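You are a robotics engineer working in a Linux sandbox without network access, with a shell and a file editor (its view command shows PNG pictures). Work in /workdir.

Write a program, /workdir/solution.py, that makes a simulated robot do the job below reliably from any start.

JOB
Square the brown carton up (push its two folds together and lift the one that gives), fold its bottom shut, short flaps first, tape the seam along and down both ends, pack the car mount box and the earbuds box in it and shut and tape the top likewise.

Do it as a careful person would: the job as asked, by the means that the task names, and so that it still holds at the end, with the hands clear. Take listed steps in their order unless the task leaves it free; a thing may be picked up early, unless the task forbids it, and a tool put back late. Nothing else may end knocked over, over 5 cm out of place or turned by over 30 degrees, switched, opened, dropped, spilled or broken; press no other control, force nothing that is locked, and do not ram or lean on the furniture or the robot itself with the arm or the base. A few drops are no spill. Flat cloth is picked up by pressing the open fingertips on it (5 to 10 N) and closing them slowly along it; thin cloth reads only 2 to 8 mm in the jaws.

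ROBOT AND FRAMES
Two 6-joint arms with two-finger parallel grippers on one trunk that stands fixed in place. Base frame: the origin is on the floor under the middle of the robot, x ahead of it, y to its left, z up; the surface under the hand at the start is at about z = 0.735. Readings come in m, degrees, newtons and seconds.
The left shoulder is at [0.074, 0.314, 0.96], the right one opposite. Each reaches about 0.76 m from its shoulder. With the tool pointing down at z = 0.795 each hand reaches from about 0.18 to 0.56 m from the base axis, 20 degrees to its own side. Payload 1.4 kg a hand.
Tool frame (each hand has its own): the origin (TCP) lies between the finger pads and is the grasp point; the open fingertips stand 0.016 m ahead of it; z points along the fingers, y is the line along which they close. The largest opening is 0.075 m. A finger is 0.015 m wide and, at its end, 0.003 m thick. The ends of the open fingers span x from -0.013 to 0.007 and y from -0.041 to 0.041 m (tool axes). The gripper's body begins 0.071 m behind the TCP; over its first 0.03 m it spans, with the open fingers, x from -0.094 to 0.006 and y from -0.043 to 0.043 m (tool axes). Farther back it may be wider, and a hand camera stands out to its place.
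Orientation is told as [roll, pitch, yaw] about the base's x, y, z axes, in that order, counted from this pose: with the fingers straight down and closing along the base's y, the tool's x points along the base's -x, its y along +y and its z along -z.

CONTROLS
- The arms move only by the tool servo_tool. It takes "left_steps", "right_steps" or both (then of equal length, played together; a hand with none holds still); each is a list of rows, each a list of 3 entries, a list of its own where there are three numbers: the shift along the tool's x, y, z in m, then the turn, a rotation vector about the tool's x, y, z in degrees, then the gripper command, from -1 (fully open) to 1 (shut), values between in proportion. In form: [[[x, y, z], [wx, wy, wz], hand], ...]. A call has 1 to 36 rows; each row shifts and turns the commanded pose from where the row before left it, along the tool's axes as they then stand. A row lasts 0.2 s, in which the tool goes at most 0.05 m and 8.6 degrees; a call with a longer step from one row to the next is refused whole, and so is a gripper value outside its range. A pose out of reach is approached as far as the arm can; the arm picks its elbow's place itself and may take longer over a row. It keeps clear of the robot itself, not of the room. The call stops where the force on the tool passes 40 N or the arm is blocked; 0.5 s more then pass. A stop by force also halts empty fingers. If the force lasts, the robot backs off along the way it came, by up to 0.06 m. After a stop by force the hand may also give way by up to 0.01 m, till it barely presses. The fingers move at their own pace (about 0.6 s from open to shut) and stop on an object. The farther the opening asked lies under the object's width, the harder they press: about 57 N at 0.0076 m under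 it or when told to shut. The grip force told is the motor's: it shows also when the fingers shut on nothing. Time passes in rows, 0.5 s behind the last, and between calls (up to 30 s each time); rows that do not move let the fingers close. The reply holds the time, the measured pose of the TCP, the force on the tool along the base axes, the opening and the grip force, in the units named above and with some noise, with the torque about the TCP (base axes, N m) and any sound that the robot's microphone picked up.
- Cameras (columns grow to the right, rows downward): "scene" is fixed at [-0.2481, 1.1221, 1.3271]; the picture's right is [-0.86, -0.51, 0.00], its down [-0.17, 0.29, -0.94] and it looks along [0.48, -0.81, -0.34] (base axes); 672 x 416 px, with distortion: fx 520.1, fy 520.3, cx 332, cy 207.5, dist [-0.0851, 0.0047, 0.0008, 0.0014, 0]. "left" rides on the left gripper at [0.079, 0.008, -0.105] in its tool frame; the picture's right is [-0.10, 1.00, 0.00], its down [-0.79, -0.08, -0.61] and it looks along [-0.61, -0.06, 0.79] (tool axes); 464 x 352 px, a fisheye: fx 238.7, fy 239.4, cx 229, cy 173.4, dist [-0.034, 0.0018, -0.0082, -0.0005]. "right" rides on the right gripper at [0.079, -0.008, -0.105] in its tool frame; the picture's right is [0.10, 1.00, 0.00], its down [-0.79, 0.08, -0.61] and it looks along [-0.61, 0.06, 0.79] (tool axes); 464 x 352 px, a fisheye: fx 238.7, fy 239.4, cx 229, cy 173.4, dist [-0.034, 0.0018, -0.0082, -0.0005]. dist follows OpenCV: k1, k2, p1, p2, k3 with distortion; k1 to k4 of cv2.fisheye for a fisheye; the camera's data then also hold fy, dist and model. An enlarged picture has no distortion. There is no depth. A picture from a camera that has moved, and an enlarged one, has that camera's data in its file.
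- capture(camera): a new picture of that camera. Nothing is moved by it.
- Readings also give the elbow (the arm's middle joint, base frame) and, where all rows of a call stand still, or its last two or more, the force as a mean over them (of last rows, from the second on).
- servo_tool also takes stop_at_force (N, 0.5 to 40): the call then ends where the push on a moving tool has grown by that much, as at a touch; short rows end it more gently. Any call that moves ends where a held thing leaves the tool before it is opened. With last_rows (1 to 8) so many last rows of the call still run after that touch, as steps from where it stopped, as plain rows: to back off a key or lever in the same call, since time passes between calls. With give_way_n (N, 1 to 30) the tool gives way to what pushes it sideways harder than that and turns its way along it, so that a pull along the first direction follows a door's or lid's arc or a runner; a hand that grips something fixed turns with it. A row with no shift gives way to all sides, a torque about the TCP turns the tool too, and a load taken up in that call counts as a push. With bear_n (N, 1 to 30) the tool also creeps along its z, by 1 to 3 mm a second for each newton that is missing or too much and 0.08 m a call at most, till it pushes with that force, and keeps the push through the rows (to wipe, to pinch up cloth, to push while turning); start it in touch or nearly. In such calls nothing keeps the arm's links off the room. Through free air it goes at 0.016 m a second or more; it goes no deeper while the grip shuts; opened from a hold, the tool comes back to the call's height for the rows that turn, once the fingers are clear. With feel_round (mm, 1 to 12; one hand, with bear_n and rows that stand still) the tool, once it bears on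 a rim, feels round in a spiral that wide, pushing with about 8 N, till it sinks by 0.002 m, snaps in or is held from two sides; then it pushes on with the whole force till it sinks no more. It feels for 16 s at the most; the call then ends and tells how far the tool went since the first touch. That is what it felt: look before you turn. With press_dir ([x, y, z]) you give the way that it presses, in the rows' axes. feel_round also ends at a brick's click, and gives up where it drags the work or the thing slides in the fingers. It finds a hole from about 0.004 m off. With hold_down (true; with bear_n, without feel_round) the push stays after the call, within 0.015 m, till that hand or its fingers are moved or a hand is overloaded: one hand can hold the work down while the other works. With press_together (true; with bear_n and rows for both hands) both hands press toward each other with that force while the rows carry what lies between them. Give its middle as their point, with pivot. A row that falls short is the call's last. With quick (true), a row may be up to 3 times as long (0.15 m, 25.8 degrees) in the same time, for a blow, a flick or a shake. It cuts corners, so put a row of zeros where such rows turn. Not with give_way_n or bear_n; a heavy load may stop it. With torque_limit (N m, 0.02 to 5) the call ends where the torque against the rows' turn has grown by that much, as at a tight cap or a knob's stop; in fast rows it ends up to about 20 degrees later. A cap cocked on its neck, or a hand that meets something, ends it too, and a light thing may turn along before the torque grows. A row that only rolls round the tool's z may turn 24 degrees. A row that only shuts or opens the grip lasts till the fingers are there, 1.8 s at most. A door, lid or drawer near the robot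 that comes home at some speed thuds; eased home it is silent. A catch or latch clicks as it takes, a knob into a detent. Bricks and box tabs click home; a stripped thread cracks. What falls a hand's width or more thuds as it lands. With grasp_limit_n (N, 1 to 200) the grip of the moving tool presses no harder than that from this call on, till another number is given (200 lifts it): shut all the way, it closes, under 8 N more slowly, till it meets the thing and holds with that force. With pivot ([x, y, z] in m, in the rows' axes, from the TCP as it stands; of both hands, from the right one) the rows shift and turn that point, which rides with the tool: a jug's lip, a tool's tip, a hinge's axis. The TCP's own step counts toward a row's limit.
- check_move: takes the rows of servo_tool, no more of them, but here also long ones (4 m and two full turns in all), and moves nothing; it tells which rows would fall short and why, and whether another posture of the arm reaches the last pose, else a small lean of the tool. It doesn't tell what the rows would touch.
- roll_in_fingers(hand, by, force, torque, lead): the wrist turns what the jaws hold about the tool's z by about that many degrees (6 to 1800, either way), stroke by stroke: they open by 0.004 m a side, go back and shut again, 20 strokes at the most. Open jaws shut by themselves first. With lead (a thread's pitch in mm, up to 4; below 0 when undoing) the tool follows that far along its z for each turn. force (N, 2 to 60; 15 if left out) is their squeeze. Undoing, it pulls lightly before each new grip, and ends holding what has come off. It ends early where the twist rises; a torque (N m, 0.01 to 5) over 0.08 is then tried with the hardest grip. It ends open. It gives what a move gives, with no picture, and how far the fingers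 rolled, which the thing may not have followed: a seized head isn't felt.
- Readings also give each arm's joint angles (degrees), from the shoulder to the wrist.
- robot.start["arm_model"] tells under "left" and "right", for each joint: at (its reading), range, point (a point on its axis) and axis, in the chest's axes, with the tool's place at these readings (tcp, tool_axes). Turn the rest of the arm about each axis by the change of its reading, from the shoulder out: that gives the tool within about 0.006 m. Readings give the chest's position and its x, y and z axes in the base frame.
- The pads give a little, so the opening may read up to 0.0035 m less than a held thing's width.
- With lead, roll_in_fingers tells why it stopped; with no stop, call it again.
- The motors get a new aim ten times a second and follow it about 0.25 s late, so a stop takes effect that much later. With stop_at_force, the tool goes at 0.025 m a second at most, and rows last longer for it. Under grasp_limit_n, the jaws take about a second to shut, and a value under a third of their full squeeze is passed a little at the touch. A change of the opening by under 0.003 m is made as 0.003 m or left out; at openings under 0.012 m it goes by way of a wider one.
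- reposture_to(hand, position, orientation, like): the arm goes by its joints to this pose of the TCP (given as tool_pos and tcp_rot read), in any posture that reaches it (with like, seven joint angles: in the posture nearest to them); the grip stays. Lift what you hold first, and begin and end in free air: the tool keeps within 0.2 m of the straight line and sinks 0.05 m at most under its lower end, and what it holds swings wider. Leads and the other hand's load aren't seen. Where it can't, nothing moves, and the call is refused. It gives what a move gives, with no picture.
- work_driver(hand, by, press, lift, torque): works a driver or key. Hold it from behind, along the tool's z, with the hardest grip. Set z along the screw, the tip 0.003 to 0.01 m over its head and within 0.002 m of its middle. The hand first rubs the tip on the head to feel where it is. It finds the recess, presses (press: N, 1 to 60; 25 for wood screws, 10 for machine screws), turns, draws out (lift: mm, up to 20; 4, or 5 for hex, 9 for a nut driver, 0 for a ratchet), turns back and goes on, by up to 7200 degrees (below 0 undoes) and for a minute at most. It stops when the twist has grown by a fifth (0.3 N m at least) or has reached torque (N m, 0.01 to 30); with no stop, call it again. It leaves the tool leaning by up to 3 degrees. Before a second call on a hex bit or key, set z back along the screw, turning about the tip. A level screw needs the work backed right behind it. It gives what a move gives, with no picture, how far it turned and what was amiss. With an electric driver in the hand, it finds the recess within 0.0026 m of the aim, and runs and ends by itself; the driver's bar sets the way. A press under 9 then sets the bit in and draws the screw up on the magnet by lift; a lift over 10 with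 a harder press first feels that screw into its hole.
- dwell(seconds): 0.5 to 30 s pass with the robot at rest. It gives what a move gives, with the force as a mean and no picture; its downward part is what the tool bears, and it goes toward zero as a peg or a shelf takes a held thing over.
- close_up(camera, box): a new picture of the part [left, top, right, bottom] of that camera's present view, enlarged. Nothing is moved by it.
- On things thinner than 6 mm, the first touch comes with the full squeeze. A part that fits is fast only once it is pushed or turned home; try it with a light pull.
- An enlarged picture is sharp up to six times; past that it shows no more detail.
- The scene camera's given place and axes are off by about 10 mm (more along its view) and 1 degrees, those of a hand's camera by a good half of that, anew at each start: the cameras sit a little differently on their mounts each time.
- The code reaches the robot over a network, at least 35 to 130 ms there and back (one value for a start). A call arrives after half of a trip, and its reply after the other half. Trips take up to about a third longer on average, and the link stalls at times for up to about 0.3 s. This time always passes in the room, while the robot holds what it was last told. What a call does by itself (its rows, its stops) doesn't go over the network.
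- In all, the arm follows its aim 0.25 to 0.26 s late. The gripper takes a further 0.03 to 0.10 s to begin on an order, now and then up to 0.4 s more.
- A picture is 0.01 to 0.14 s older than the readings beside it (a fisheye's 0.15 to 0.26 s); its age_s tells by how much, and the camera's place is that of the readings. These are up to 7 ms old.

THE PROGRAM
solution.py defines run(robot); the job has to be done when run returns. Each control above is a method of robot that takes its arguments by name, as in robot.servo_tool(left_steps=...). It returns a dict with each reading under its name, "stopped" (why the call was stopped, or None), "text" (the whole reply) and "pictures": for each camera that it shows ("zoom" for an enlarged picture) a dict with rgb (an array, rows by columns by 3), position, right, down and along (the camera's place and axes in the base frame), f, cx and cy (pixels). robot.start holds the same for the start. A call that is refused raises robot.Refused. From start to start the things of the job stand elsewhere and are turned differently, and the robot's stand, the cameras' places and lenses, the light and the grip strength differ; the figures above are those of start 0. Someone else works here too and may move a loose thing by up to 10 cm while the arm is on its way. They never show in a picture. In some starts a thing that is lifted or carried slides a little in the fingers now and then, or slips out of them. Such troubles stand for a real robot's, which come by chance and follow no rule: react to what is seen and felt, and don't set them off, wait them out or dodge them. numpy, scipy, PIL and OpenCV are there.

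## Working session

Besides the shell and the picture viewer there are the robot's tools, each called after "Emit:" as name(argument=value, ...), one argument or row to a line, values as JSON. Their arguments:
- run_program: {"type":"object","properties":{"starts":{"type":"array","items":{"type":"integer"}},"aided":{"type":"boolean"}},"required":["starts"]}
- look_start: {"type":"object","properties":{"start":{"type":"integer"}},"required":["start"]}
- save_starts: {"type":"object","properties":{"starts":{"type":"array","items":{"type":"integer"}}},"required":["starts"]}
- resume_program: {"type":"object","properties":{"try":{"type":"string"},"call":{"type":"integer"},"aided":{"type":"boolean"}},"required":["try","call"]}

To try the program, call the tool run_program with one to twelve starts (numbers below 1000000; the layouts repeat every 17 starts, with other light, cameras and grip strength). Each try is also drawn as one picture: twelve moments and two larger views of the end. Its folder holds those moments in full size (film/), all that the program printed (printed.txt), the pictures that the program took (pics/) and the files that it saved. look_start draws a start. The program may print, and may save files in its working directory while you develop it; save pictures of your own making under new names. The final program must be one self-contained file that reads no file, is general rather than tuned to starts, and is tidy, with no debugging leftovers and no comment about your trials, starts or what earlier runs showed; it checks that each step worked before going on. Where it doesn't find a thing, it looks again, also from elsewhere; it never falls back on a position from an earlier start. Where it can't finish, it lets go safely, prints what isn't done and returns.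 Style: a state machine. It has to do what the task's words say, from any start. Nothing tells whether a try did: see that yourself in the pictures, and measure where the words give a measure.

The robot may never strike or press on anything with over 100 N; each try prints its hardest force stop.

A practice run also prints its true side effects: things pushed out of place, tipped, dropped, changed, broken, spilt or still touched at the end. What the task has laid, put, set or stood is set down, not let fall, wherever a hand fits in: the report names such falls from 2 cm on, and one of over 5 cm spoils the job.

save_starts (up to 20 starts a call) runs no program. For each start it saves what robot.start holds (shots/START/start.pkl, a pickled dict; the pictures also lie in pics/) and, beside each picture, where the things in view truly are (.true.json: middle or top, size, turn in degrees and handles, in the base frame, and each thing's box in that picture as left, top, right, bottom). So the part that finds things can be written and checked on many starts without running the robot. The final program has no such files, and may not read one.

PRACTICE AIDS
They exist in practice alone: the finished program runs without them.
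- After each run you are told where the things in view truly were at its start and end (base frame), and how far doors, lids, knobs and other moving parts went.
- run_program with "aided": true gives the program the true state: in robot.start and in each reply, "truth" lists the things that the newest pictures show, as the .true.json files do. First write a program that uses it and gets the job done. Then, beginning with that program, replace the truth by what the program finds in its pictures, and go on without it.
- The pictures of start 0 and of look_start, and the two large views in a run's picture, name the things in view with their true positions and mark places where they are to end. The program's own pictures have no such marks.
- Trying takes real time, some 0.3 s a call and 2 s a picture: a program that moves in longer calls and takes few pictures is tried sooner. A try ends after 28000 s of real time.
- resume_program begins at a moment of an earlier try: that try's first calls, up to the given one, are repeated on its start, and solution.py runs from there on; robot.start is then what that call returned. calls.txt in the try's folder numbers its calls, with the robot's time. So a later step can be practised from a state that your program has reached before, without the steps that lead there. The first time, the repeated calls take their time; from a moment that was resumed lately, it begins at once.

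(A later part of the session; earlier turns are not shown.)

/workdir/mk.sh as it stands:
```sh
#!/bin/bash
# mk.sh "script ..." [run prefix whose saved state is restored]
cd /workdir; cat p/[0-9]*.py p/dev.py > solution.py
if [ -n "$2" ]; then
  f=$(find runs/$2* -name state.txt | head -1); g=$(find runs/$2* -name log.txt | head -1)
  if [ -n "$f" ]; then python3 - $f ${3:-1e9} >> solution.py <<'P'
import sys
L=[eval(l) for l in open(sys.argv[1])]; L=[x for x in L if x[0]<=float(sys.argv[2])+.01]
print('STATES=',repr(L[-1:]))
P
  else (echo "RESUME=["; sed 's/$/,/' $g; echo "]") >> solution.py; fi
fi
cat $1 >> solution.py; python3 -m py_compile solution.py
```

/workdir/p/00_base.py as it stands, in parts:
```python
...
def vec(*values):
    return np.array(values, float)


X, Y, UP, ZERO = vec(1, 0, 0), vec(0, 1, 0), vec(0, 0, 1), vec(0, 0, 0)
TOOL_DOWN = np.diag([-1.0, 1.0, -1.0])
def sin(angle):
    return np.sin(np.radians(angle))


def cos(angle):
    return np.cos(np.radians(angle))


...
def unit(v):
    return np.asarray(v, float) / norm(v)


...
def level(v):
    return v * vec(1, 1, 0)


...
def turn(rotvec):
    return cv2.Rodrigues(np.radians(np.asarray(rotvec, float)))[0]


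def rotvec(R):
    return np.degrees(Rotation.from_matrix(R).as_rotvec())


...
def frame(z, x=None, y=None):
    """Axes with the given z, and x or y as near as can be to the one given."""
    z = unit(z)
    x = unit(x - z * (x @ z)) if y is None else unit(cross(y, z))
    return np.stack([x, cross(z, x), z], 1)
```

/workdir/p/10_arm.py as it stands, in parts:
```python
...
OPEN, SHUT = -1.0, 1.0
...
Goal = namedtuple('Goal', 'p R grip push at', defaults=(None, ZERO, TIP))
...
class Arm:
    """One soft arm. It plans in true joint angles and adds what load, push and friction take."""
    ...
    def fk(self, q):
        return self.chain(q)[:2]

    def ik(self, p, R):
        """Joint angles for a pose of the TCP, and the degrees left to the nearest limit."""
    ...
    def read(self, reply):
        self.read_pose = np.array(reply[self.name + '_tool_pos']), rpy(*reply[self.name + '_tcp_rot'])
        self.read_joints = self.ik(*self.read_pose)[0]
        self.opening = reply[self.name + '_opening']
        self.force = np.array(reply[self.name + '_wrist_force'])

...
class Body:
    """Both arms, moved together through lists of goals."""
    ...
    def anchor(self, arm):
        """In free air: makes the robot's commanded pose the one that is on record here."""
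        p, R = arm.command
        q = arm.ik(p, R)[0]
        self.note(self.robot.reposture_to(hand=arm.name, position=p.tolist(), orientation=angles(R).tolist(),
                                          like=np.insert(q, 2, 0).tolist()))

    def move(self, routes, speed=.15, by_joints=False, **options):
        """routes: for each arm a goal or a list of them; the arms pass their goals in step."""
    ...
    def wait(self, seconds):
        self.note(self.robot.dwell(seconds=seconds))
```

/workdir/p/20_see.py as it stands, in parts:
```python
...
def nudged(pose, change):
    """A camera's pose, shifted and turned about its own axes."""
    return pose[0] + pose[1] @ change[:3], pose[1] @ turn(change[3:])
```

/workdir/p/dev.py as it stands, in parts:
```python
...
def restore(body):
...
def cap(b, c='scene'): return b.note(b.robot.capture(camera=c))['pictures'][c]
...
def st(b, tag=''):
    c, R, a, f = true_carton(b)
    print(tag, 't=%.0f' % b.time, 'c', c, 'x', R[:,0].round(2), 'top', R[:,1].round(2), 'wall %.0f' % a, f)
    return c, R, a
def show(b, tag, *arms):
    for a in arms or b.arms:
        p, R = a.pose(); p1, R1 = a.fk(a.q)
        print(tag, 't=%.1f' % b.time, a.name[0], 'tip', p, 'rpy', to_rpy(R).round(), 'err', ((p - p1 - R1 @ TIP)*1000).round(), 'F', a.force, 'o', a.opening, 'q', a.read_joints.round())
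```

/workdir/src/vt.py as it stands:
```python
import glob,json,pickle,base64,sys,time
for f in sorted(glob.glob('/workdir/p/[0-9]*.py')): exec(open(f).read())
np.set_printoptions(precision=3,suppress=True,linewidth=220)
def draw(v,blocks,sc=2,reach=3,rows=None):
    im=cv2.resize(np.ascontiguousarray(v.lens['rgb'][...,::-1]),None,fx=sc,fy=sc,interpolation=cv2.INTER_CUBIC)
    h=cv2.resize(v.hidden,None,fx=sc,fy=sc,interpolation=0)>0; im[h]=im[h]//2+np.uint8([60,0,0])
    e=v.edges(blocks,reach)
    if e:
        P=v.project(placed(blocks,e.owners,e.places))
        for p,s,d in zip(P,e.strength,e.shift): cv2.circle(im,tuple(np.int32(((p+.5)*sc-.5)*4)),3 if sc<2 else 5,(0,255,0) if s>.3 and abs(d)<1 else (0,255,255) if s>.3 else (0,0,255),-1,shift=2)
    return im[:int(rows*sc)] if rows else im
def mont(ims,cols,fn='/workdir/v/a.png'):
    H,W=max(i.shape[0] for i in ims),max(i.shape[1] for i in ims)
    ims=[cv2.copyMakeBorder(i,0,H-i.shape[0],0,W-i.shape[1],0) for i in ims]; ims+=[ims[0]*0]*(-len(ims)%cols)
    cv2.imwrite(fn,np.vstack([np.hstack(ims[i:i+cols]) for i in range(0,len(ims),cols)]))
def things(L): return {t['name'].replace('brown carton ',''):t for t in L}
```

```bash
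cd /workdir; cat > src/c3.py <<'E'
exec(open('/workdir/src/c2.py').read().split('for s in (0,1')[0])
def fkg(a,q,d):
    links = ((-a.side * UP, 0, vec(.02, 0, 0)), (Y, 0, vec(0, 0, .264)),(Y, -90, vec(.245, 0, .06)), (Y, -90, vec(0, 0, -.074)),(a.side * X, -90, ZERO), (a.side * UP, 0, vec(-.044, 0, -.1663)))
    p,R=a.shoulder,np.eye(3)
    for angle,(axis,zero,link),e in zip(q,links,d):
        p=p+R@e[:3]; R=R@turn(e[3:])@turn(axis*(angle+zero)); p=p+R@link
    return p,R@TOOL_DOWN
for s,n in ((0,'right'),(1,'left'),(5,'right'),(7,'right'),(0,'left'),(7,'left')):
        D,_=pickle.load(open(f'/tmp/c1_{s}.pkl','rb'))
        a=Arm(n,st0); V=[d for d in D if d[0]==n and d[4]>.7]
        M=[(sd['read_pose'][1].T@(p0[0]-sd['read_pose'][0]),sd['read_pose'][1].T@p0[1]) for _,sd,p0,*_ in V]
        m=np.median([x[0] for x in M],0),M[0][1]
        Q=[a.ik(p0[0]-p0[1]@m[1].T@m[0],p0[1]@m[1].T)[0] for _,sd,p0,*_ in V]
        def res(z,mode):
            r=[];w=z[12:]
            for (_,sd,p0,x,*_),q in zip(V,Q):
                d=np.zeros((6,6))
                if mode=='base': d[0]=w*[.003,.003,.003,1,1,1]
                if mode=='len': d[:,:3]=w.reshape(6,3)*.003
                if mode=='tilt': d[:,3:]=w.reshape(6,3)
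                if mode=='all': d=w.reshape(6,6)*[.003,.003,.003,1,1,1]
                p,R=fkg(a,q+z[:6],d)
                if mode=='world': R=turn(w[3:])@R; p=p+w[:3]*.003
                if mode=='tool': p=p+R@w[:3]*.003; R=R@turn(w[3:])
                if mode=='azim': A=turn(-UP*a.side*q[0]); R=turn(A@w[3:])@R; p=p+A@w[:3]*.003
                if mode=='shrink': p0_,_=a.fk(q); p=p0_+(p-p0_)*(1+w[0])+w[1:4]*.003
                c=nudged((p+R@m[0],R@m[1]),z[6:12]); t=nudged(p0,x)
                r+=[*(R.T@(c[0]-t[0])*1000),*(rotvec(c[1].T@t[1])*5)]
            return np.r_[r,z[:6]/3,z[6:9]/.005,z[9:12]/.6,z[12:]/2]
        for mode,k in dict(none=0,base=6,world=6,azim=6,shrink=4,len=18,tilt=18).items():
            o=optimize.least_squares(res,np.zeros(12+k),args=(mode,),x_scale=np.r_[np.ones(6),[.001]*3,np.ones(3+k)]); r=o.fun[:-12-k].reshape(-1,6)
            print(s,n[0],mode,'rms %.1f %.2f'%(r[:,:3].std(),r[:,3:].std()/5),'off',o.x[:6].round(1),'mount',(o.x[6:9]*1000).round(),o.x[9:12].round(1),'k',o.x[12:].round(1))
E
python3 src/c3.py
```

```text
0 r none rms 3.5 0.35 off [ 1.2 -3.4  4.3 -5.8  1.4 -0.1] mount [ 5.  4. -8.] [ 0.2  0.2 -0.1] k []
0 r base rms 1.2 0.20 off [ 0.1 -0.3  0.8 -4.8  1.4 -1.1] mount [ 5.  2. -5.] [ 0.2  0.2 -0.1] k [-5.4  1.4 -0.   0.3 -0.2  0. ]
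0 r world rms 1.2 0.19 off [ 0.4 -0.3  0.5 -4.5  1.4 -1.1] mount [ 5.  2. -5.] [ 0.2  0.2 -0.1] k [-5.3  1.   0.4  0.4 -0.3 -0.2]
0 r azim rms 2.3 0.20 off [ 1.  -0.1  0.9 -4.7  1.5 -1.2] mount [ 5.  5. -9.] [ 0.3  0.2 -0.1] k [-3.9  1.1  0.1  0.5 -0.7 -1. ]
0 r shrink rms 1.2 0.21 off [ 0.1 -0.2  0.4 -4.9  1.1 -1. ] mount [ 4.  2. -5.] [ 0.2  0.2 -0.1] k [-0.1 -5.5  1.1  0.3]
0 r len rms 1.2 0.21 off [ 0.1 -0.1 -0.4 -4.2  1.1 -1.1] mount [ 5.  0. -2.] [ 0.2  0.2 -0.1] k [-5.   0.2  0.7 -1.3  0.2  0.7  0.1  0.2 -0.6  0.8  0.2 -1.  -0.2  0.2 -0.5 -0.2  0.3  1. ]
0 r tilt rms 2.6 0.24 off [ 0.9 -0.5  2.1 -0.4  1.2 -0.7] mount [ 4.  6. -9.] [ 0.3  0.2 -0. ] k [ 0.6 -1.3  0.4 -0.8 -0.2 -0.1  0.8  0.9 -0.2  0.5 -0.2  0.3 -0.5 -5.4 -0.6 -0.5  0.4  0.3]
1 l none rms 4.3 0.44 off [-1.4  3.2 -2.6  5.3 -0.9  2.4] mount [ 6. -3. -2.] [0.6 0.6 0.1] k []
1 l base rms 2.2 0.33 off [ 0.3 -0.4 -0.2  6.   0.2  4.1] mount [ 5. -2. -5.] [ 0.6  0.3 -0.2] k [ 6.5  2.2 -3.3 -0.4 -0.3 -0.1]
1 l world rms 2.2 0.32 off [ 0.6 -0.7 -0.2  5.9 -0.2  4. ] mount [ 5. -2. -5.] [ 0.7  0.3 -0.1] k [ 6.7  2.6 -3.2  0.   0.   0.3]
1 l azim rms 3.4 0.32 off [-2.  -0.2 -0.9  4.9 -0.1  3.9] mount [ 6. -3. -4.] [ 0.6  0.4 -0.2] k [ 2.3 -1.3 -3.3 -0.2  1.4 -2.4]
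1 l shrink rms 2.2 0.32 off [ 0.3 -1.2  0.2  6.2 -0.2  4. ] mount [ 5. -3. -6.] [ 0.6  0.3 -0.1] k [-0.1  6.2  2.2 -3.5]
1 l len rms 1.7 0.32 off [ 0.3  0.3  0.1  4.7 -0.2  4.1] mount [ 5. -4. -4.] [ 0.6  0.4 -0.1] k [ 7.7  1.5 -1.2 -5.2 -0.1 -1.2  0.  -0.1 -2.1  0.9 -0.1  1.7  1.  -0.1  1.9  1.   1.   0.6]
1 l tilt rms 3.6 0.34 off [ 1.4 -0.3 -0.7 -0.6 -0.5  2.5] mount [ 4. -6.  2.] [0.4 0.5 0.1] k [ 0.   1.9 -0.6 -1.2 -0.1  2.2  0.4 -0.3  1.5  0.5 -0.3  0.6 -0.2  5.6 -1.7 -0.2  0.4  1.1]
5 r none rms 2.4 0.29 off [-0.5  1.6 -1.5  2.6 -0.5 -2.8] mount [1. 1. 8.] [ 0.1 -0.2 -0.4] k []
5 r base rms 1.3 0.27 off [-0.2  0.1  0.4  2.9 -0.5 -2.6] mount [1. 4. 4.] [ 0.1 -0.2 -0.4] k [ 3.7  0.8 -2.2  0.1 -0.7 -0.1]
5 r world rms 1.3 0.27 off [-0.1 -0.2  0.1  3.3 -0.5 -2.7] mount [1. 4. 3.] [ 0.1 -0.2 -0.4] k [ 3.8  0.6 -2.1 -0.  -0.5 -0.2]
5 r azim rms 1.9 0.29 off [-0.6 -0.4 -0.2  2.7 -0.6 -2.7] mount [1. 2. 7.] [ 0.  -0.2 -0.4] k [ 2.1  0.2 -1.7 -0.1  0.7  0.2]
5 r shrink rms 1.3 0.29 off [-0.4 -0.9  0.5  3.2 -0.5 -2.8] mount [1. 4. 3.] [ 0.  -0.3 -0.4] k [-0.2  3.4  1.  -2.4]
5 r len rms 1.2 0.29 off [-0.5 -0.3  0.7  2.4 -0.5 -2.8] mount [1. 5. 3.] [ 0.  -0.2 -0.4] k [ 4.6  0.6 -0.6 -0.5  0.3 -0.6 -0.3  0.3 -0.8 -0.9  0.3  0.3  0.2  0.3 -0.6  0.2 -0.2  0.4]
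5 r tilt rms 2.2 0.27 off [ 0.6  1.  -0.5  0.2 -0.4 -1.8] mount [1. 1. 8.] [ 0.1 -0.2 -0.3] k [-0.4 -0.4  0.3  0.7  0.4 -0.8 -0.5 -0.2 -0.4  0.3  0.1 -0.3  0.2  2.3  0.4  0.2 -0.2  0.8]
7 r none rms 2.1 0.20 off [-0.5  1.  -0.7  1.7 -0.2 -2. ] mount [ 4.  0. -3.] [0.4 0.5 0.1] k []
7 r base rms 1.4 0.18 off [-0.2 -0.4  0.6  2.1 -0.1 -1.8] mount [ 4.  3. -6.] [0.4 0.5 0.2] k [ 3.1  0.7 -2.1  0.  -0.4 -0.1]
7 r world rms 1.4 0.19 off [-0.6 -0.7  0.6  2.2 -0.1 -1.8] mount [ 4.  3. -6.] [0.4 0.5 0.2] k [ 2.9  1.2 -1.8 -0.  -0.2  0.3]
7 r azim rms 1.6 0.20 off [-0.9 -1.   1.   1.7 -0.2 -1.9] mount [ 4.  1. -3.] [0.4 0.5 0.1] k [ 2.5  0.7 -0.9 -0.1  0.4  0.6]
7 r shrink rms 1.3 0.20 off [-0.4 -1.1  0.7  2.3 -0.1 -2. ] mount [ 4.  3. -6.] [0.4 0.5 0.2] k [-0.2  2.8  0.7 -2.2]
7 r len rms 1.2 0.20 off [-0.4 -0.8  1.1  1.6 -0.1 -2. ] mount [ 4.  1. -4.] [0.4 0.5 0.1] k [ 3.4  0.3 -0.   0.3  0.2 -0.  -0.5  0.2 -0.3 -0.2  0.2  0.1 -0.   0.2 -1.5 -0.  -0.2  1.7]
7 r tilt rms 1.9 0.22 off [-0.3  0.5 -0.2  0.1 -0.3 -1.3] mount [ 4. -0. -2.] [0.4 0.5 0.2] k [-0.1 -0.1 -0.1 -0.1  0.2 -0.1 -0.3 -0.1 -0.2  0.2  0.   0.   0.1  1.4  0.2  0.1  0.2  0.6]
0 l none rms 1.6 0.32 off [-1.4 -0.5  1.  -0.7 -2.6  1.6] mount [0. 3. 0.] [-0.1 -0.4 -0.4] k []
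0 l base rms 1.0 0.22 off [-0.6  1.4 -0.5  0.1 -2.8  2.4] mount [-0.  3.  0.] [-0.1 -0.3 -0.4] k [-0.7  1.6 -2.2  0.1 -1.7  0.3]
0 l world rms 1.1 0.23 off [-0.5  0.3 -1.1  1.3 -2.9  2.2] mount [0. 3. 1.] [-0.  -0.3 -0.4] k [ 0.1  2.  -1.7  0.2 -1.2  0.6]
0 l azim rms 1.1 0.32 off [-0.7 -0.2 -0.8  0.7 -2.4  1.5] mount [-1.  5. -1.] [-0.1 -0.4 -0.3] k [-0.4  1.  -2.8 -0.3  0.2  0.7]
0 l shrink rms 1.0 0.33 off [-1.2 -0.1 -1.1  0.8 -2.6  1.9] mount [-1.  3.  1.] [-0.  -0.4 -0.3] k [-0.3 -0.8  1.1 -1.7]
0 l len rms 0.9 0.32 off [-1.2 -0.2 -0.4  0.3 -2.6  1.8] mount [-0.  2.  1.] [-0.  -0.4 -0.4] k [-0.9  1.6 -1.1  0.5 -0.3 -1.1  0.  -0.3 -0.3 -0.2 -0.3  0.2  0.1 -0.3  1.   0.1  0.6  0.2]
0 l tilt rms 1.5 0.20 off [-0.5  0.9  0.6  0.1 -1.4  1.3] mount [0. 3. 1.] [-0.1 -0.4 -0.3] k [ 0.2 -1.7  0.2 -1.   0.4  0.2  0.5  0.3  0.2  0.2  0.  -0.1 -0.6 -1.3  0.5 -0.6  0.4  0.6]
7 l none rms 1.7 0.26 off [-0.3  1.4 -1.2  1.9  1.1 -3.3] mount [-2. -5. -4.] [-0.7 -0.   0.2] k []
7 l base rms 1.1 0.22 off [ 0.2  1.1  0.   1.6  1.  -2.6] mount [-2. -4. -4.] [-0.7 -0.   0.2] k [ 2.1  0.8 -0.3  0.2 -1.1 -0.1]
7 l world rms 1.1 0.22 off [ 0.5  0.4 -0.3  2.4  1.2 -2.8] mount [-2. -4. -4.] [-0.7 -0.1  0.2] k [ 2.7  1.   0.  -0.  -0.7  0.4]
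7 l azim rms 1.4 0.26 off [-0.   0.1 -0.   1.9  1.5 -3.2] mount [-2. -4. -5.] [-0.8 -0.1  0.2] k [ 2.1  0.2 -0.2 -0.3 -0.   0. ]
7 l shrink rms 1.1 0.27 off [ 0.2  0.2 -0.2  1.8  1.3 -2.8] mount [-2. -4. -4.] [-0.7 -0.1  0.2] k [ 0.2  2.1  0.4 -0. ]
7 l len rms 0.9 0.26 off [ 0.   0.3  0.   1.5  1.2 -2.9] mount [-2. -5. -3.] [-0.7 -0.1  0.2] k [ 1.6  0.6 -0.3 -0.3 -0.3 -0.3  0.1 -0.3 -0.1  0.8 -0.3  0.7 -0.1 -0.3  1.6 -0.1  1.2 -0.1]
7 l tilt rms 1.5 0.19 off [ 0.6  1.1 -0.2 -0.6  0.5 -2.1] mount [-3. -5. -3.] [-0.7  0.   0.2] k [ 0.6 -1.  -0.2 -1.6  0.5  0.3  0.4 -0.1  0.4  0.5 -0.3  0.4  0.2  2.4  0.1  0.2 -0.1 -0.9]
```

```bash
cd /workdir
cat > src/e29.py <<'E'
def lean(u,sg,be,pit=0):
    return turn(u*-pit)@frame(-sg*u*sin(be)-UP*cos(be),x=sg*u)
def run(robot):
    b=Body(robot); restore(b); L,Rt=b.arms
    for a in b.arms: b.anchor(a)
    c,R,_=st(b,'s0'); u=unit(level(-R[:,0]))
    def P(a,ang,r=.055,d=.005,be=25,M=0):
        n=u*a.side; m=n*cos(ang)+UP*sin(ang)
        return Goal(c+n*.112+UP*.047+r*(-n*sin(ang)+UP*cos(ang))+d*m,lean(u,a.side,be,10),SHUT,-m*M/r)
    b.move({a:P(a,40,d=.04,be=35) for a in b.arms},by_joints=True)
    for hold in (0,10,20,30,60):
        b.move({a:[P(a,x,be=be,M=.35) for x,be in ((60,30),(85,25),(110,20),(130,15))] for a in b.arms},.06); st(b,'pushed'); show(b,'')
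        for k in range(0,hold,30): b.wait(min(hold,30))
        st(b,'held %d'%hold)
        b.move({a:[P(a,x,be=be,d=d) for x,be,d in ((110,20,.01),(85,25,.02),(60,30,.03))] for a in b.arms},.1); c,R,_=st(b,'rel'); u=unit(level(-R[:,0]))
    b.wait(30); cap(b); st(b,'later')
E
./mk.sh src/e29.py 023
```

```text
(no output)
```

Emit:
resume_program(
  try="023_start0",
  call=75,
  aided=true,
)

```text
start 0: the program ran to its end; ended at 311 s after 20 calls; force stops 0; side effects: none; picture: runs/046_start0/film.png
truly, at the start (base frame, m): brown carton middle [0.435, -0.01, 0.743], turned -90.0 degrees; car mount box middle [0.335, 0.272, 0.765], turned -138.0 degrees; brown carton inside top [0.39, -0.01, 0.819], turned -90.0 degrees; earbuds box middle [0.555, 0.281, 0.757], turned 176.0 degrees; red tape gun middle [0.479, -0.436, 0.77], turned 10.0 degrees; brown carton right bottom flap middle [0.35, -0.196, 0.745], turned to -0.0 degrees (shut 90.0, open 0.0); brown carton back bottom flap middle [0.346, -0.16, 0.752], turned to 0.0 degrees (shut 90.0, open 0.0); short pink lead middle [0.519, 0.688, 0.737]; brown carton back wall middle [0.435, -0.16, 0.752], turned to 178.0 degrees (shut 90.0, open 0.0); short blue lead middle [0.519, 0.773, 0.737]; narrow pink plug middle [0.602, 0.669, 0.739], turned -90.0 degrees; brown carton back top flap middle [0.524, -0.16, 0.752], turned to 0.0 degrees (shut 90.0, open 0.0); wide pink plug middle [0.601, 0.709, 0.739], turned -90.0 degrees; short white lead middle [0.519, 0.858, 0.737]; narrow blue plug middle [0.602, 0.754, 0.739], turned -90.0 degrees; wide blue plug middle [0.601, 0.794, 0.739], turned -90.0 degrees
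truly, at the end (base frame, m): brown carton middle [0.355, 0.04, 0.867], turned -91.0 degrees; car mount box middle [0.335, 0.273, 0.765], turned -138.0 degrees; brown carton inside top [0.431, 0.039, 0.912], turned -91.0 degrees; earbuds box middle [0.555, 0.281, 0.757], turned 176.0 degrees; brown carton left bottom flap middle [0.432, 0.109, 0.909], turned to 97.7 degrees (shut 90.0, open 0.0); brown carton right bottom flap middle [0.431, -0.039, 0.909], turned to 97.5 degrees (shut 90.0, open 0.0); brown carton front bottom flap middle [0.355, 0.04, 0.956], turned to 1.1 degrees (shut 90.0, open 0.0); brown carton back bottom flap middle [0.509, 0.03, 0.956], turned to -1.2 degrees (shut 90.0, open 0.0); brown carton left wall middle [0.434, 0.147, 0.867], turned to 87.4 degrees (shut 90.0, open 0.0); brown carton right wall middle [0.429, -0.077, 0.867], turned to 87.4 degrees (shut 90.0, open 0.0); brown carton back wall middle [0.508, 0.03, 0.867], turned to 92.6 degrees (shut 90.0, open 0.0); brown carton left top flap middle [0.434, 0.147, 0.783], turned to -0.0 degrees (shut 90.0, open 0.0); brown carton right top flap middle [0.428, -0.077, 0.783], turned to 0.0 degrees (shut 90.0, open 0.0); brown carton front top flap middle [0.355, 0.04, 0.779], turned to -0.1 degrees (shut 90.0, open 0.0); brown carton back top flap middle [0.507, 0.03, 0.779], turned to 1.7 degrees (shut 90.0, open 0.0); packing board middle [0.485, -0.085, 0.738], turned -90.0 degrees
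truly, parts that move: brown carton right bottom flap turns from 90 (shut) to 0 (open) degrees: -0 at the start, -0 to 138.8 on the way, 97.5 at the end; brown carton back bottom flap turns from 90 (shut) to 0 (open) degrees: 0 at the start, -12.8 to 11.1 on the way, -1.2 at the end; brown carton back wall turns from 90 (shut) to 0 (open) degrees: 178 at the start, 45 to 178 on the way, 92.6 at the end; brown carton back top flap turns from 90 (shut) to 0 (open) degrees: 0 at the start, 0 to 7 on the way, 1.7 at the end; brown carton left wall turns from 90 (shut) to 0 (open) degrees: 2 at the start, 2 to 135 on the way, 87.4 at the end; brown carton left top flap turns from 90 (shut) to 0 (open) degrees: 0 at the start, 0 to 0 on the way, -0 at the end; brown carton left bottom flap turns from 90 (shut) to 0 (open) degrees: 0 at the start, 0 to 160.3 on the way, 97.7 at the end; brown carton front top flap turns from 90 (shut) to 0 (open) degrees: 0 at the start, -2.1 to 8.2 on the way, -0.1 at the end
 -11.] F [-1.   0.5  2.5] o 0.0 q [ 37.  31.  85.  51.  86. -52.]
held 10 t=153 c [0.428 0.026 0.867] x [-0.01 -1.   -0.  ] top [-0.  0. -1.] wall 88 {'kb': -1, 'kt': 1, 'fb': -1, 'ft': 2, 'lb': 158, 'rb': 139}
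rel t=155 c [0.429 0.026 0.867] x [-0.02 -1.   -0.  ] top [-0.  0. -1.] wall 87 {'kb': -1, 'kt': 1, 'fb': -1, 'ft': 1, 'lb': 98, 'rb': 98}
pushed t=157 c [0.43  0.026 0.867] x [-0.02 -1.   -0.  ] top [ 0.  0. -1.] wall 87 {'kb': -1, 'kt': 2, 'fb': 3, 'lb': 160, 'rb': 116}
 t=157.3 l tip [0.414 0.113 0.867] rpy [  6. -11. -92.] err [-16.  20. -16.] F [-2.5  0.4  0.8] o 0.0 q [ 30.  25.  95.  49.  83. -60.]
 t=157.3 r tip [ 0.42  -0.051  0.892] rpy [ -8. -14.  90.] err [ -8. -11.  10.] F [-1.2 -2.9 12.2] o 0.0 q [ 36.  29.  85.  51.  83. -52.]
held 20 t=178 c [0.43  0.028 0.867] x [-0.02 -1.   -0.  ] top [ 0.  0. -1.] wall 87 {'kb': -1, 'kt': 2, 'fb': 3, 'lb': 160, 'rb': 116}
rel t=180 c [0.43  0.028 0.867] x [-0.02 -1.   -0.  ] top [-0.  0. -1.] wall 87 {'kb': -1, 'kt': 2, 'fb': 1, 'lb': 98, 'rb': 98}
pushed t=182 c [0.43  0.028 0.867] x [-0.02 -1.   -0.  ] top [-0.  0. -1.] wall 87 {'kb': -1, 'kt': 2, 'fb': 5, 'lb': 160, 'rb': 118}
 t=182.3 l tip [0.415 0.115 0.869] rpy [  6. -11. -92.] err [-16.  20. -14.] F [-0.5  0.8  2.2] o 0.0 q [ 30.  25.  95.  49.  84. -60.]
 t=182.3 r tip [ 0.419 -0.053  0.892] rpy [ -8. -14.  90.] err [ -9. -14.   9.] F [-4.9 -5.7 10.2] o 0.0 q [ 36.  29.  85.  52.  83. -52.]
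held 30 t=213 c [0.43  0.03  0.867] x [-0.02 -1.   -0.  ] top [ 0.  0. -1.] wall 87 {'kb': -1, 'kt': 2, 'fb': 4, 'lb': 160, 'rb': 118}
rel t=215 c [0.431 0.031 0.867] x [-0.02 -1.   -0.  ] top [ 0.  0. -1.] wall 87 {'kb': -1, 'kt': 2, 'fb': 1, 'lb': 98, 'rb': 97}
pushed t=217 c [0.431 0.032 0.867] x [-0.02 -1.   -0.  ] top [ 0.  0. -1.] wall 87 {'kb': -1, 'kt': 2, 'fb': 3, 'lb': 160, 'rb': 117}
 t=217.3 l tip [0.414 0.118 0.867] rpy [  6. -11. -92.] err [-18.  20. -16.] F [-1.9 -0.9  2.2] o 0.0 q [ 30.  25.  96.  49.  83. -61.]
 t=217.3 r tip [ 0.42  -0.048  0.893] rpy [ -7. -14.  90.] err [-10. -13.  10.] F [-4.9 -4.4  9.1] o 0.0 q [ 37.  30.  83.  53.  84. -52.]
held 60 t=278 c [0.432 0.035 0.867] x [-0.02 -1.   -0.  ] top [ 0.  0. -1.] wall 87 {'kb': -1, 'kt': 2, 'fb': 3, 'lb': 160, 'rb': 117}
rel t=280 c [0.431 0.035 0.867] x [-0.02 -1.   -0.  ] top [ 0.  0. -1.] wall 87 {'kb': -1, 'kt': 2, 'fb': 1, 'lb': 98, 'rb': 98}
later t=311 c [0.431 0.035 0.867] x [-0.02 -1.   -0.  ] top [ 0.  0. -1.] wall 87 {'kb': -1, 'kt': 2, 'fb': 1, 'lb': 98, 'rb': 98}
```

```bash
cd /workdir; ls; ls p src mock; head -30 runs/046_start0/printed.txt
```

```text
__pycache__
mk.sh
mock
mont.py
p
pics
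runs
shots
solution.py
src
start0
v
mock:
bot.py
model.py
run.py
run2.py

p:
00_base.py
10_arm.py
20_see.py
dev.py

src:
c1.py
c2.py
c3.py
e1.py
e10.py
e11.py
e12.py
e13.py
e14.py
e15.py
e16.py
e17.py
e18.py
e19.py
e2.py
e20.py
e21.py
e22.py
e23.py
e24.py
e25.py
e26.py
e27.py
e28.py
e29.py
e3.py
e4.py
e5.py
e6.py
e7.py
e8.py
e9.py
fit2.py
fitk.py
s2.py
s3.py
s4.py
s5.py
s6.py
s7.py
s8.py
search.py
t1.py
tape0.py
tape1.py
vt.py
x_lib.py
s0 t=132 c [0.429 0.025 0.867] x [-0.01 -1.   -0.  ] top [-0.  0. -1.] wall 87 {'kb': -2, 'kt': 2, 'fb': -2, 'ft': 2, 'lb': 42, 'rb': 42}
pushed t=138 c [0.428 0.025 0.867] x [-0.01 -1.   -0.  ] top [ 0.  0. -1.] wall 87 {'kb': -2, 'fb': -2, 'ft': 2, 'lb': 156, 'rb': 136}
 t=138.1 l tip [0.414 0.108 0.868] rpy [  6. -11. -92.] err [-16.  16. -15.] F [ 0.6 -1.5  1.6] o 0.0 q [ 31.  25.  95.  48.  83. -59.]
 t=138.1 r tip [ 0.423 -0.056  0.874] rpy [ -8. -11.  91.] err [ -6. -15.  -8.] F [0.9 2.2 2.3] o 0.0 q [ 37.  31.  85.  50.  86. -53.]
held 0 t=138 c [0.428 0.025 0.867] x [-0.01 -1.   -0.  ] top [ 0.  0. -1.] wall 87 {'kb': -2, 'fb': -2, 'ft': 2, 'lb': 156, 'rb': 136}
rel t=140 c [0.429 0.026 0.867] x [-0.01 -1.   -0.  ] top [ 0.  0. -1.] wall 87 {'kb': -1, 'kt': 1, 'fb': -2, 'ft': 2, 'lb': 81, 'rb': 70}
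pushed t=142 c [0.428 0.026 0.867] x [-0.01 -1.   -0.  ] top [-0.  0. -1.] wall 88 {'kb': -1, 'kt': 1, 'fb': -2, 'ft': 2, 'lb': 158, 'rb': 139}
 t=142.4 l tip [0.413 0.109 0.867] rpy [  6. -11. -92.] err [-16.  17. -16.] F [ 1.  -2.3  2.1] o 0.0 q [ 31.  25.  95.  48.  83. -60.]
 t=142.4 r tip [ 0.421 -0.057  0.872] rpy [ -8. -11.  90.] err [ -7. -16. -11.] F [-1.   0.5  2.5] o 0.0 q [ 37.  31.  85.  51.  86. -52.]
held 10 t=153 c [0.428 0.026 0.867] x [-0.01 -1.   -0.  ] top [-0.  0. -1.] wall 88 {'kb': -1, 'kt': 1, 'fb': -1, 'ft': 2, 'lb': 158, 'rb': 139}
rel t=155 c [0.429 0.026 0.867] x [-0.02 -1.   -0.  ] top [-0.  0. -1.] wall 87 {'kb': -1, 'kt': 1, 'fb': -1, 'ft': 1, 'lb': 98, 'rb': 98}
pushed t=157 c [0.43  0.026 0.867] x [-0.02 -1.   -0.  ] top [ 0.  0. -1.] wall 87 {'kb': -1, 'kt': 2, 'fb': 3, 'lb': 160, 'rb': 116}
 t=157.3 l tip [0.414 0.113 0.867] rpy [  6. -11. -92.] err [-16.  20. -16.] F [-2.5  0.4  0.8] o 0.0 q [ 30.  25.  95.  49.  83. -60.]
 t=157.3 r tip [ 0.42  -0.051  0.892] rpy [ -8. -14.  90.] err [ -8. -11.  10.] F [-1.2 -2.9 12.2] o 0.0 q [ 36.  29.  85.  51.  83. -52.]
held 20 t=178 c [0.43  0.028 0.867] x [-0.02 -1.   -0.  ] top [ 0.  0. -1.] wall 87 {'kb': -1, 'kt': 2, 'fb': 3, 'lb': 160, 'rb': 116}
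rel t=180 c [0.43  0.028 0.867] x [-0.02 -1.   -0.  ] top [-0.  0. -1.] wall 87 {'kb': -1, 'kt': 2, 'fb': 1, 'lb': 98, 'rb': 98}
pushed t=182 c [0.43  0.028 0.867] x [-0.02 -1.   -0.  ] top [-0.  0. -1.] wall 87 {'kb': -1, 'kt': 2, 'fb': 5, 'lb': 160, 'rb': 118}
 t=182.3 l tip [0.415 0.115 0.869] rpy [  6. -11. -92.] err [-16.  20. -14.] F [-0.5  0.8  2.2] o 0.0 q [ 30.  25.  95.  49.  84. -60.]
 t=182.3 r tip [ 0.419 -0.053  0.892] rpy [ -8. -14.  90.] err [ -9. -14.   9.] F [-4.9 -5.7 10.2] o 0.0 q [ 36.  29.  85.  52.  83. -52.]
held 30 t=213 c [0.43  0.03  0.867] x [-0.02 -1.   -0.  ] top [ 0.  0. -1.] wall 87 {'kb': -1, 'kt': 2, 'fb': 4, 'lb': 160, 'rb': 118}
rel t=215 c [0.431 0.031 0.867] x [-0.02 -1.   -0.  ] top [ 0.  0. -1.] wall 87 {'kb': -1, 'kt': 2, 'fb': 1, 'lb': 98, 'rb': 97}
pushed t=217 c [0.431 0.032 0.867] x [-0.02 -1.   -0.  ] top [ 0.  0. -1.] wall 87 {'kb': -1, 'kt': 2, 'fb': 3, 'lb': 160, 'rb': 117}
 t=217.3 l tip [0.414 0.118 0.867] rpy [  6. -11. -92.] err [-18.  20. -16.] F [-1.9 -0.9  2.2] o 0.0 q [ 30.  25.  96.  49.  83. -61.]
 t=217.3 r tip [ 0.42  -0.048  0.893] rpy [ -7. -14.  90.] err [-10. -13.  10.] F [-4.9 -4.4  9.1] o 0.0 q [ 37.  30.  83.  53.  84. -52.]
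held 60 t=278 c [0.432 0.035 0.867] x [-0.02 -1.   -0.  ] top [ 0.  0. -1.] wall 87 {'kb': -1, 'kt': 2, 'fb': 3, 'lb': 160, 'rb': 117}
rel t=280 c [0.431 0.035 0.867] x [-0.02 -1.   -0.  ] top [ 0.  0. -1.] wall 87 {'kb': -1, 'kt': 2, 'fb': 1, 'lb': 98, 'rb': 98}
later t=311 c [0.431 0.035 0.867] x [-0.02 -1.   -0.  ] top [ 0.  0. -1.] wall 87 {'kb': -1, 'kt': 2, 'fb': 1, 'lb': 98, 'rb': 98}
```

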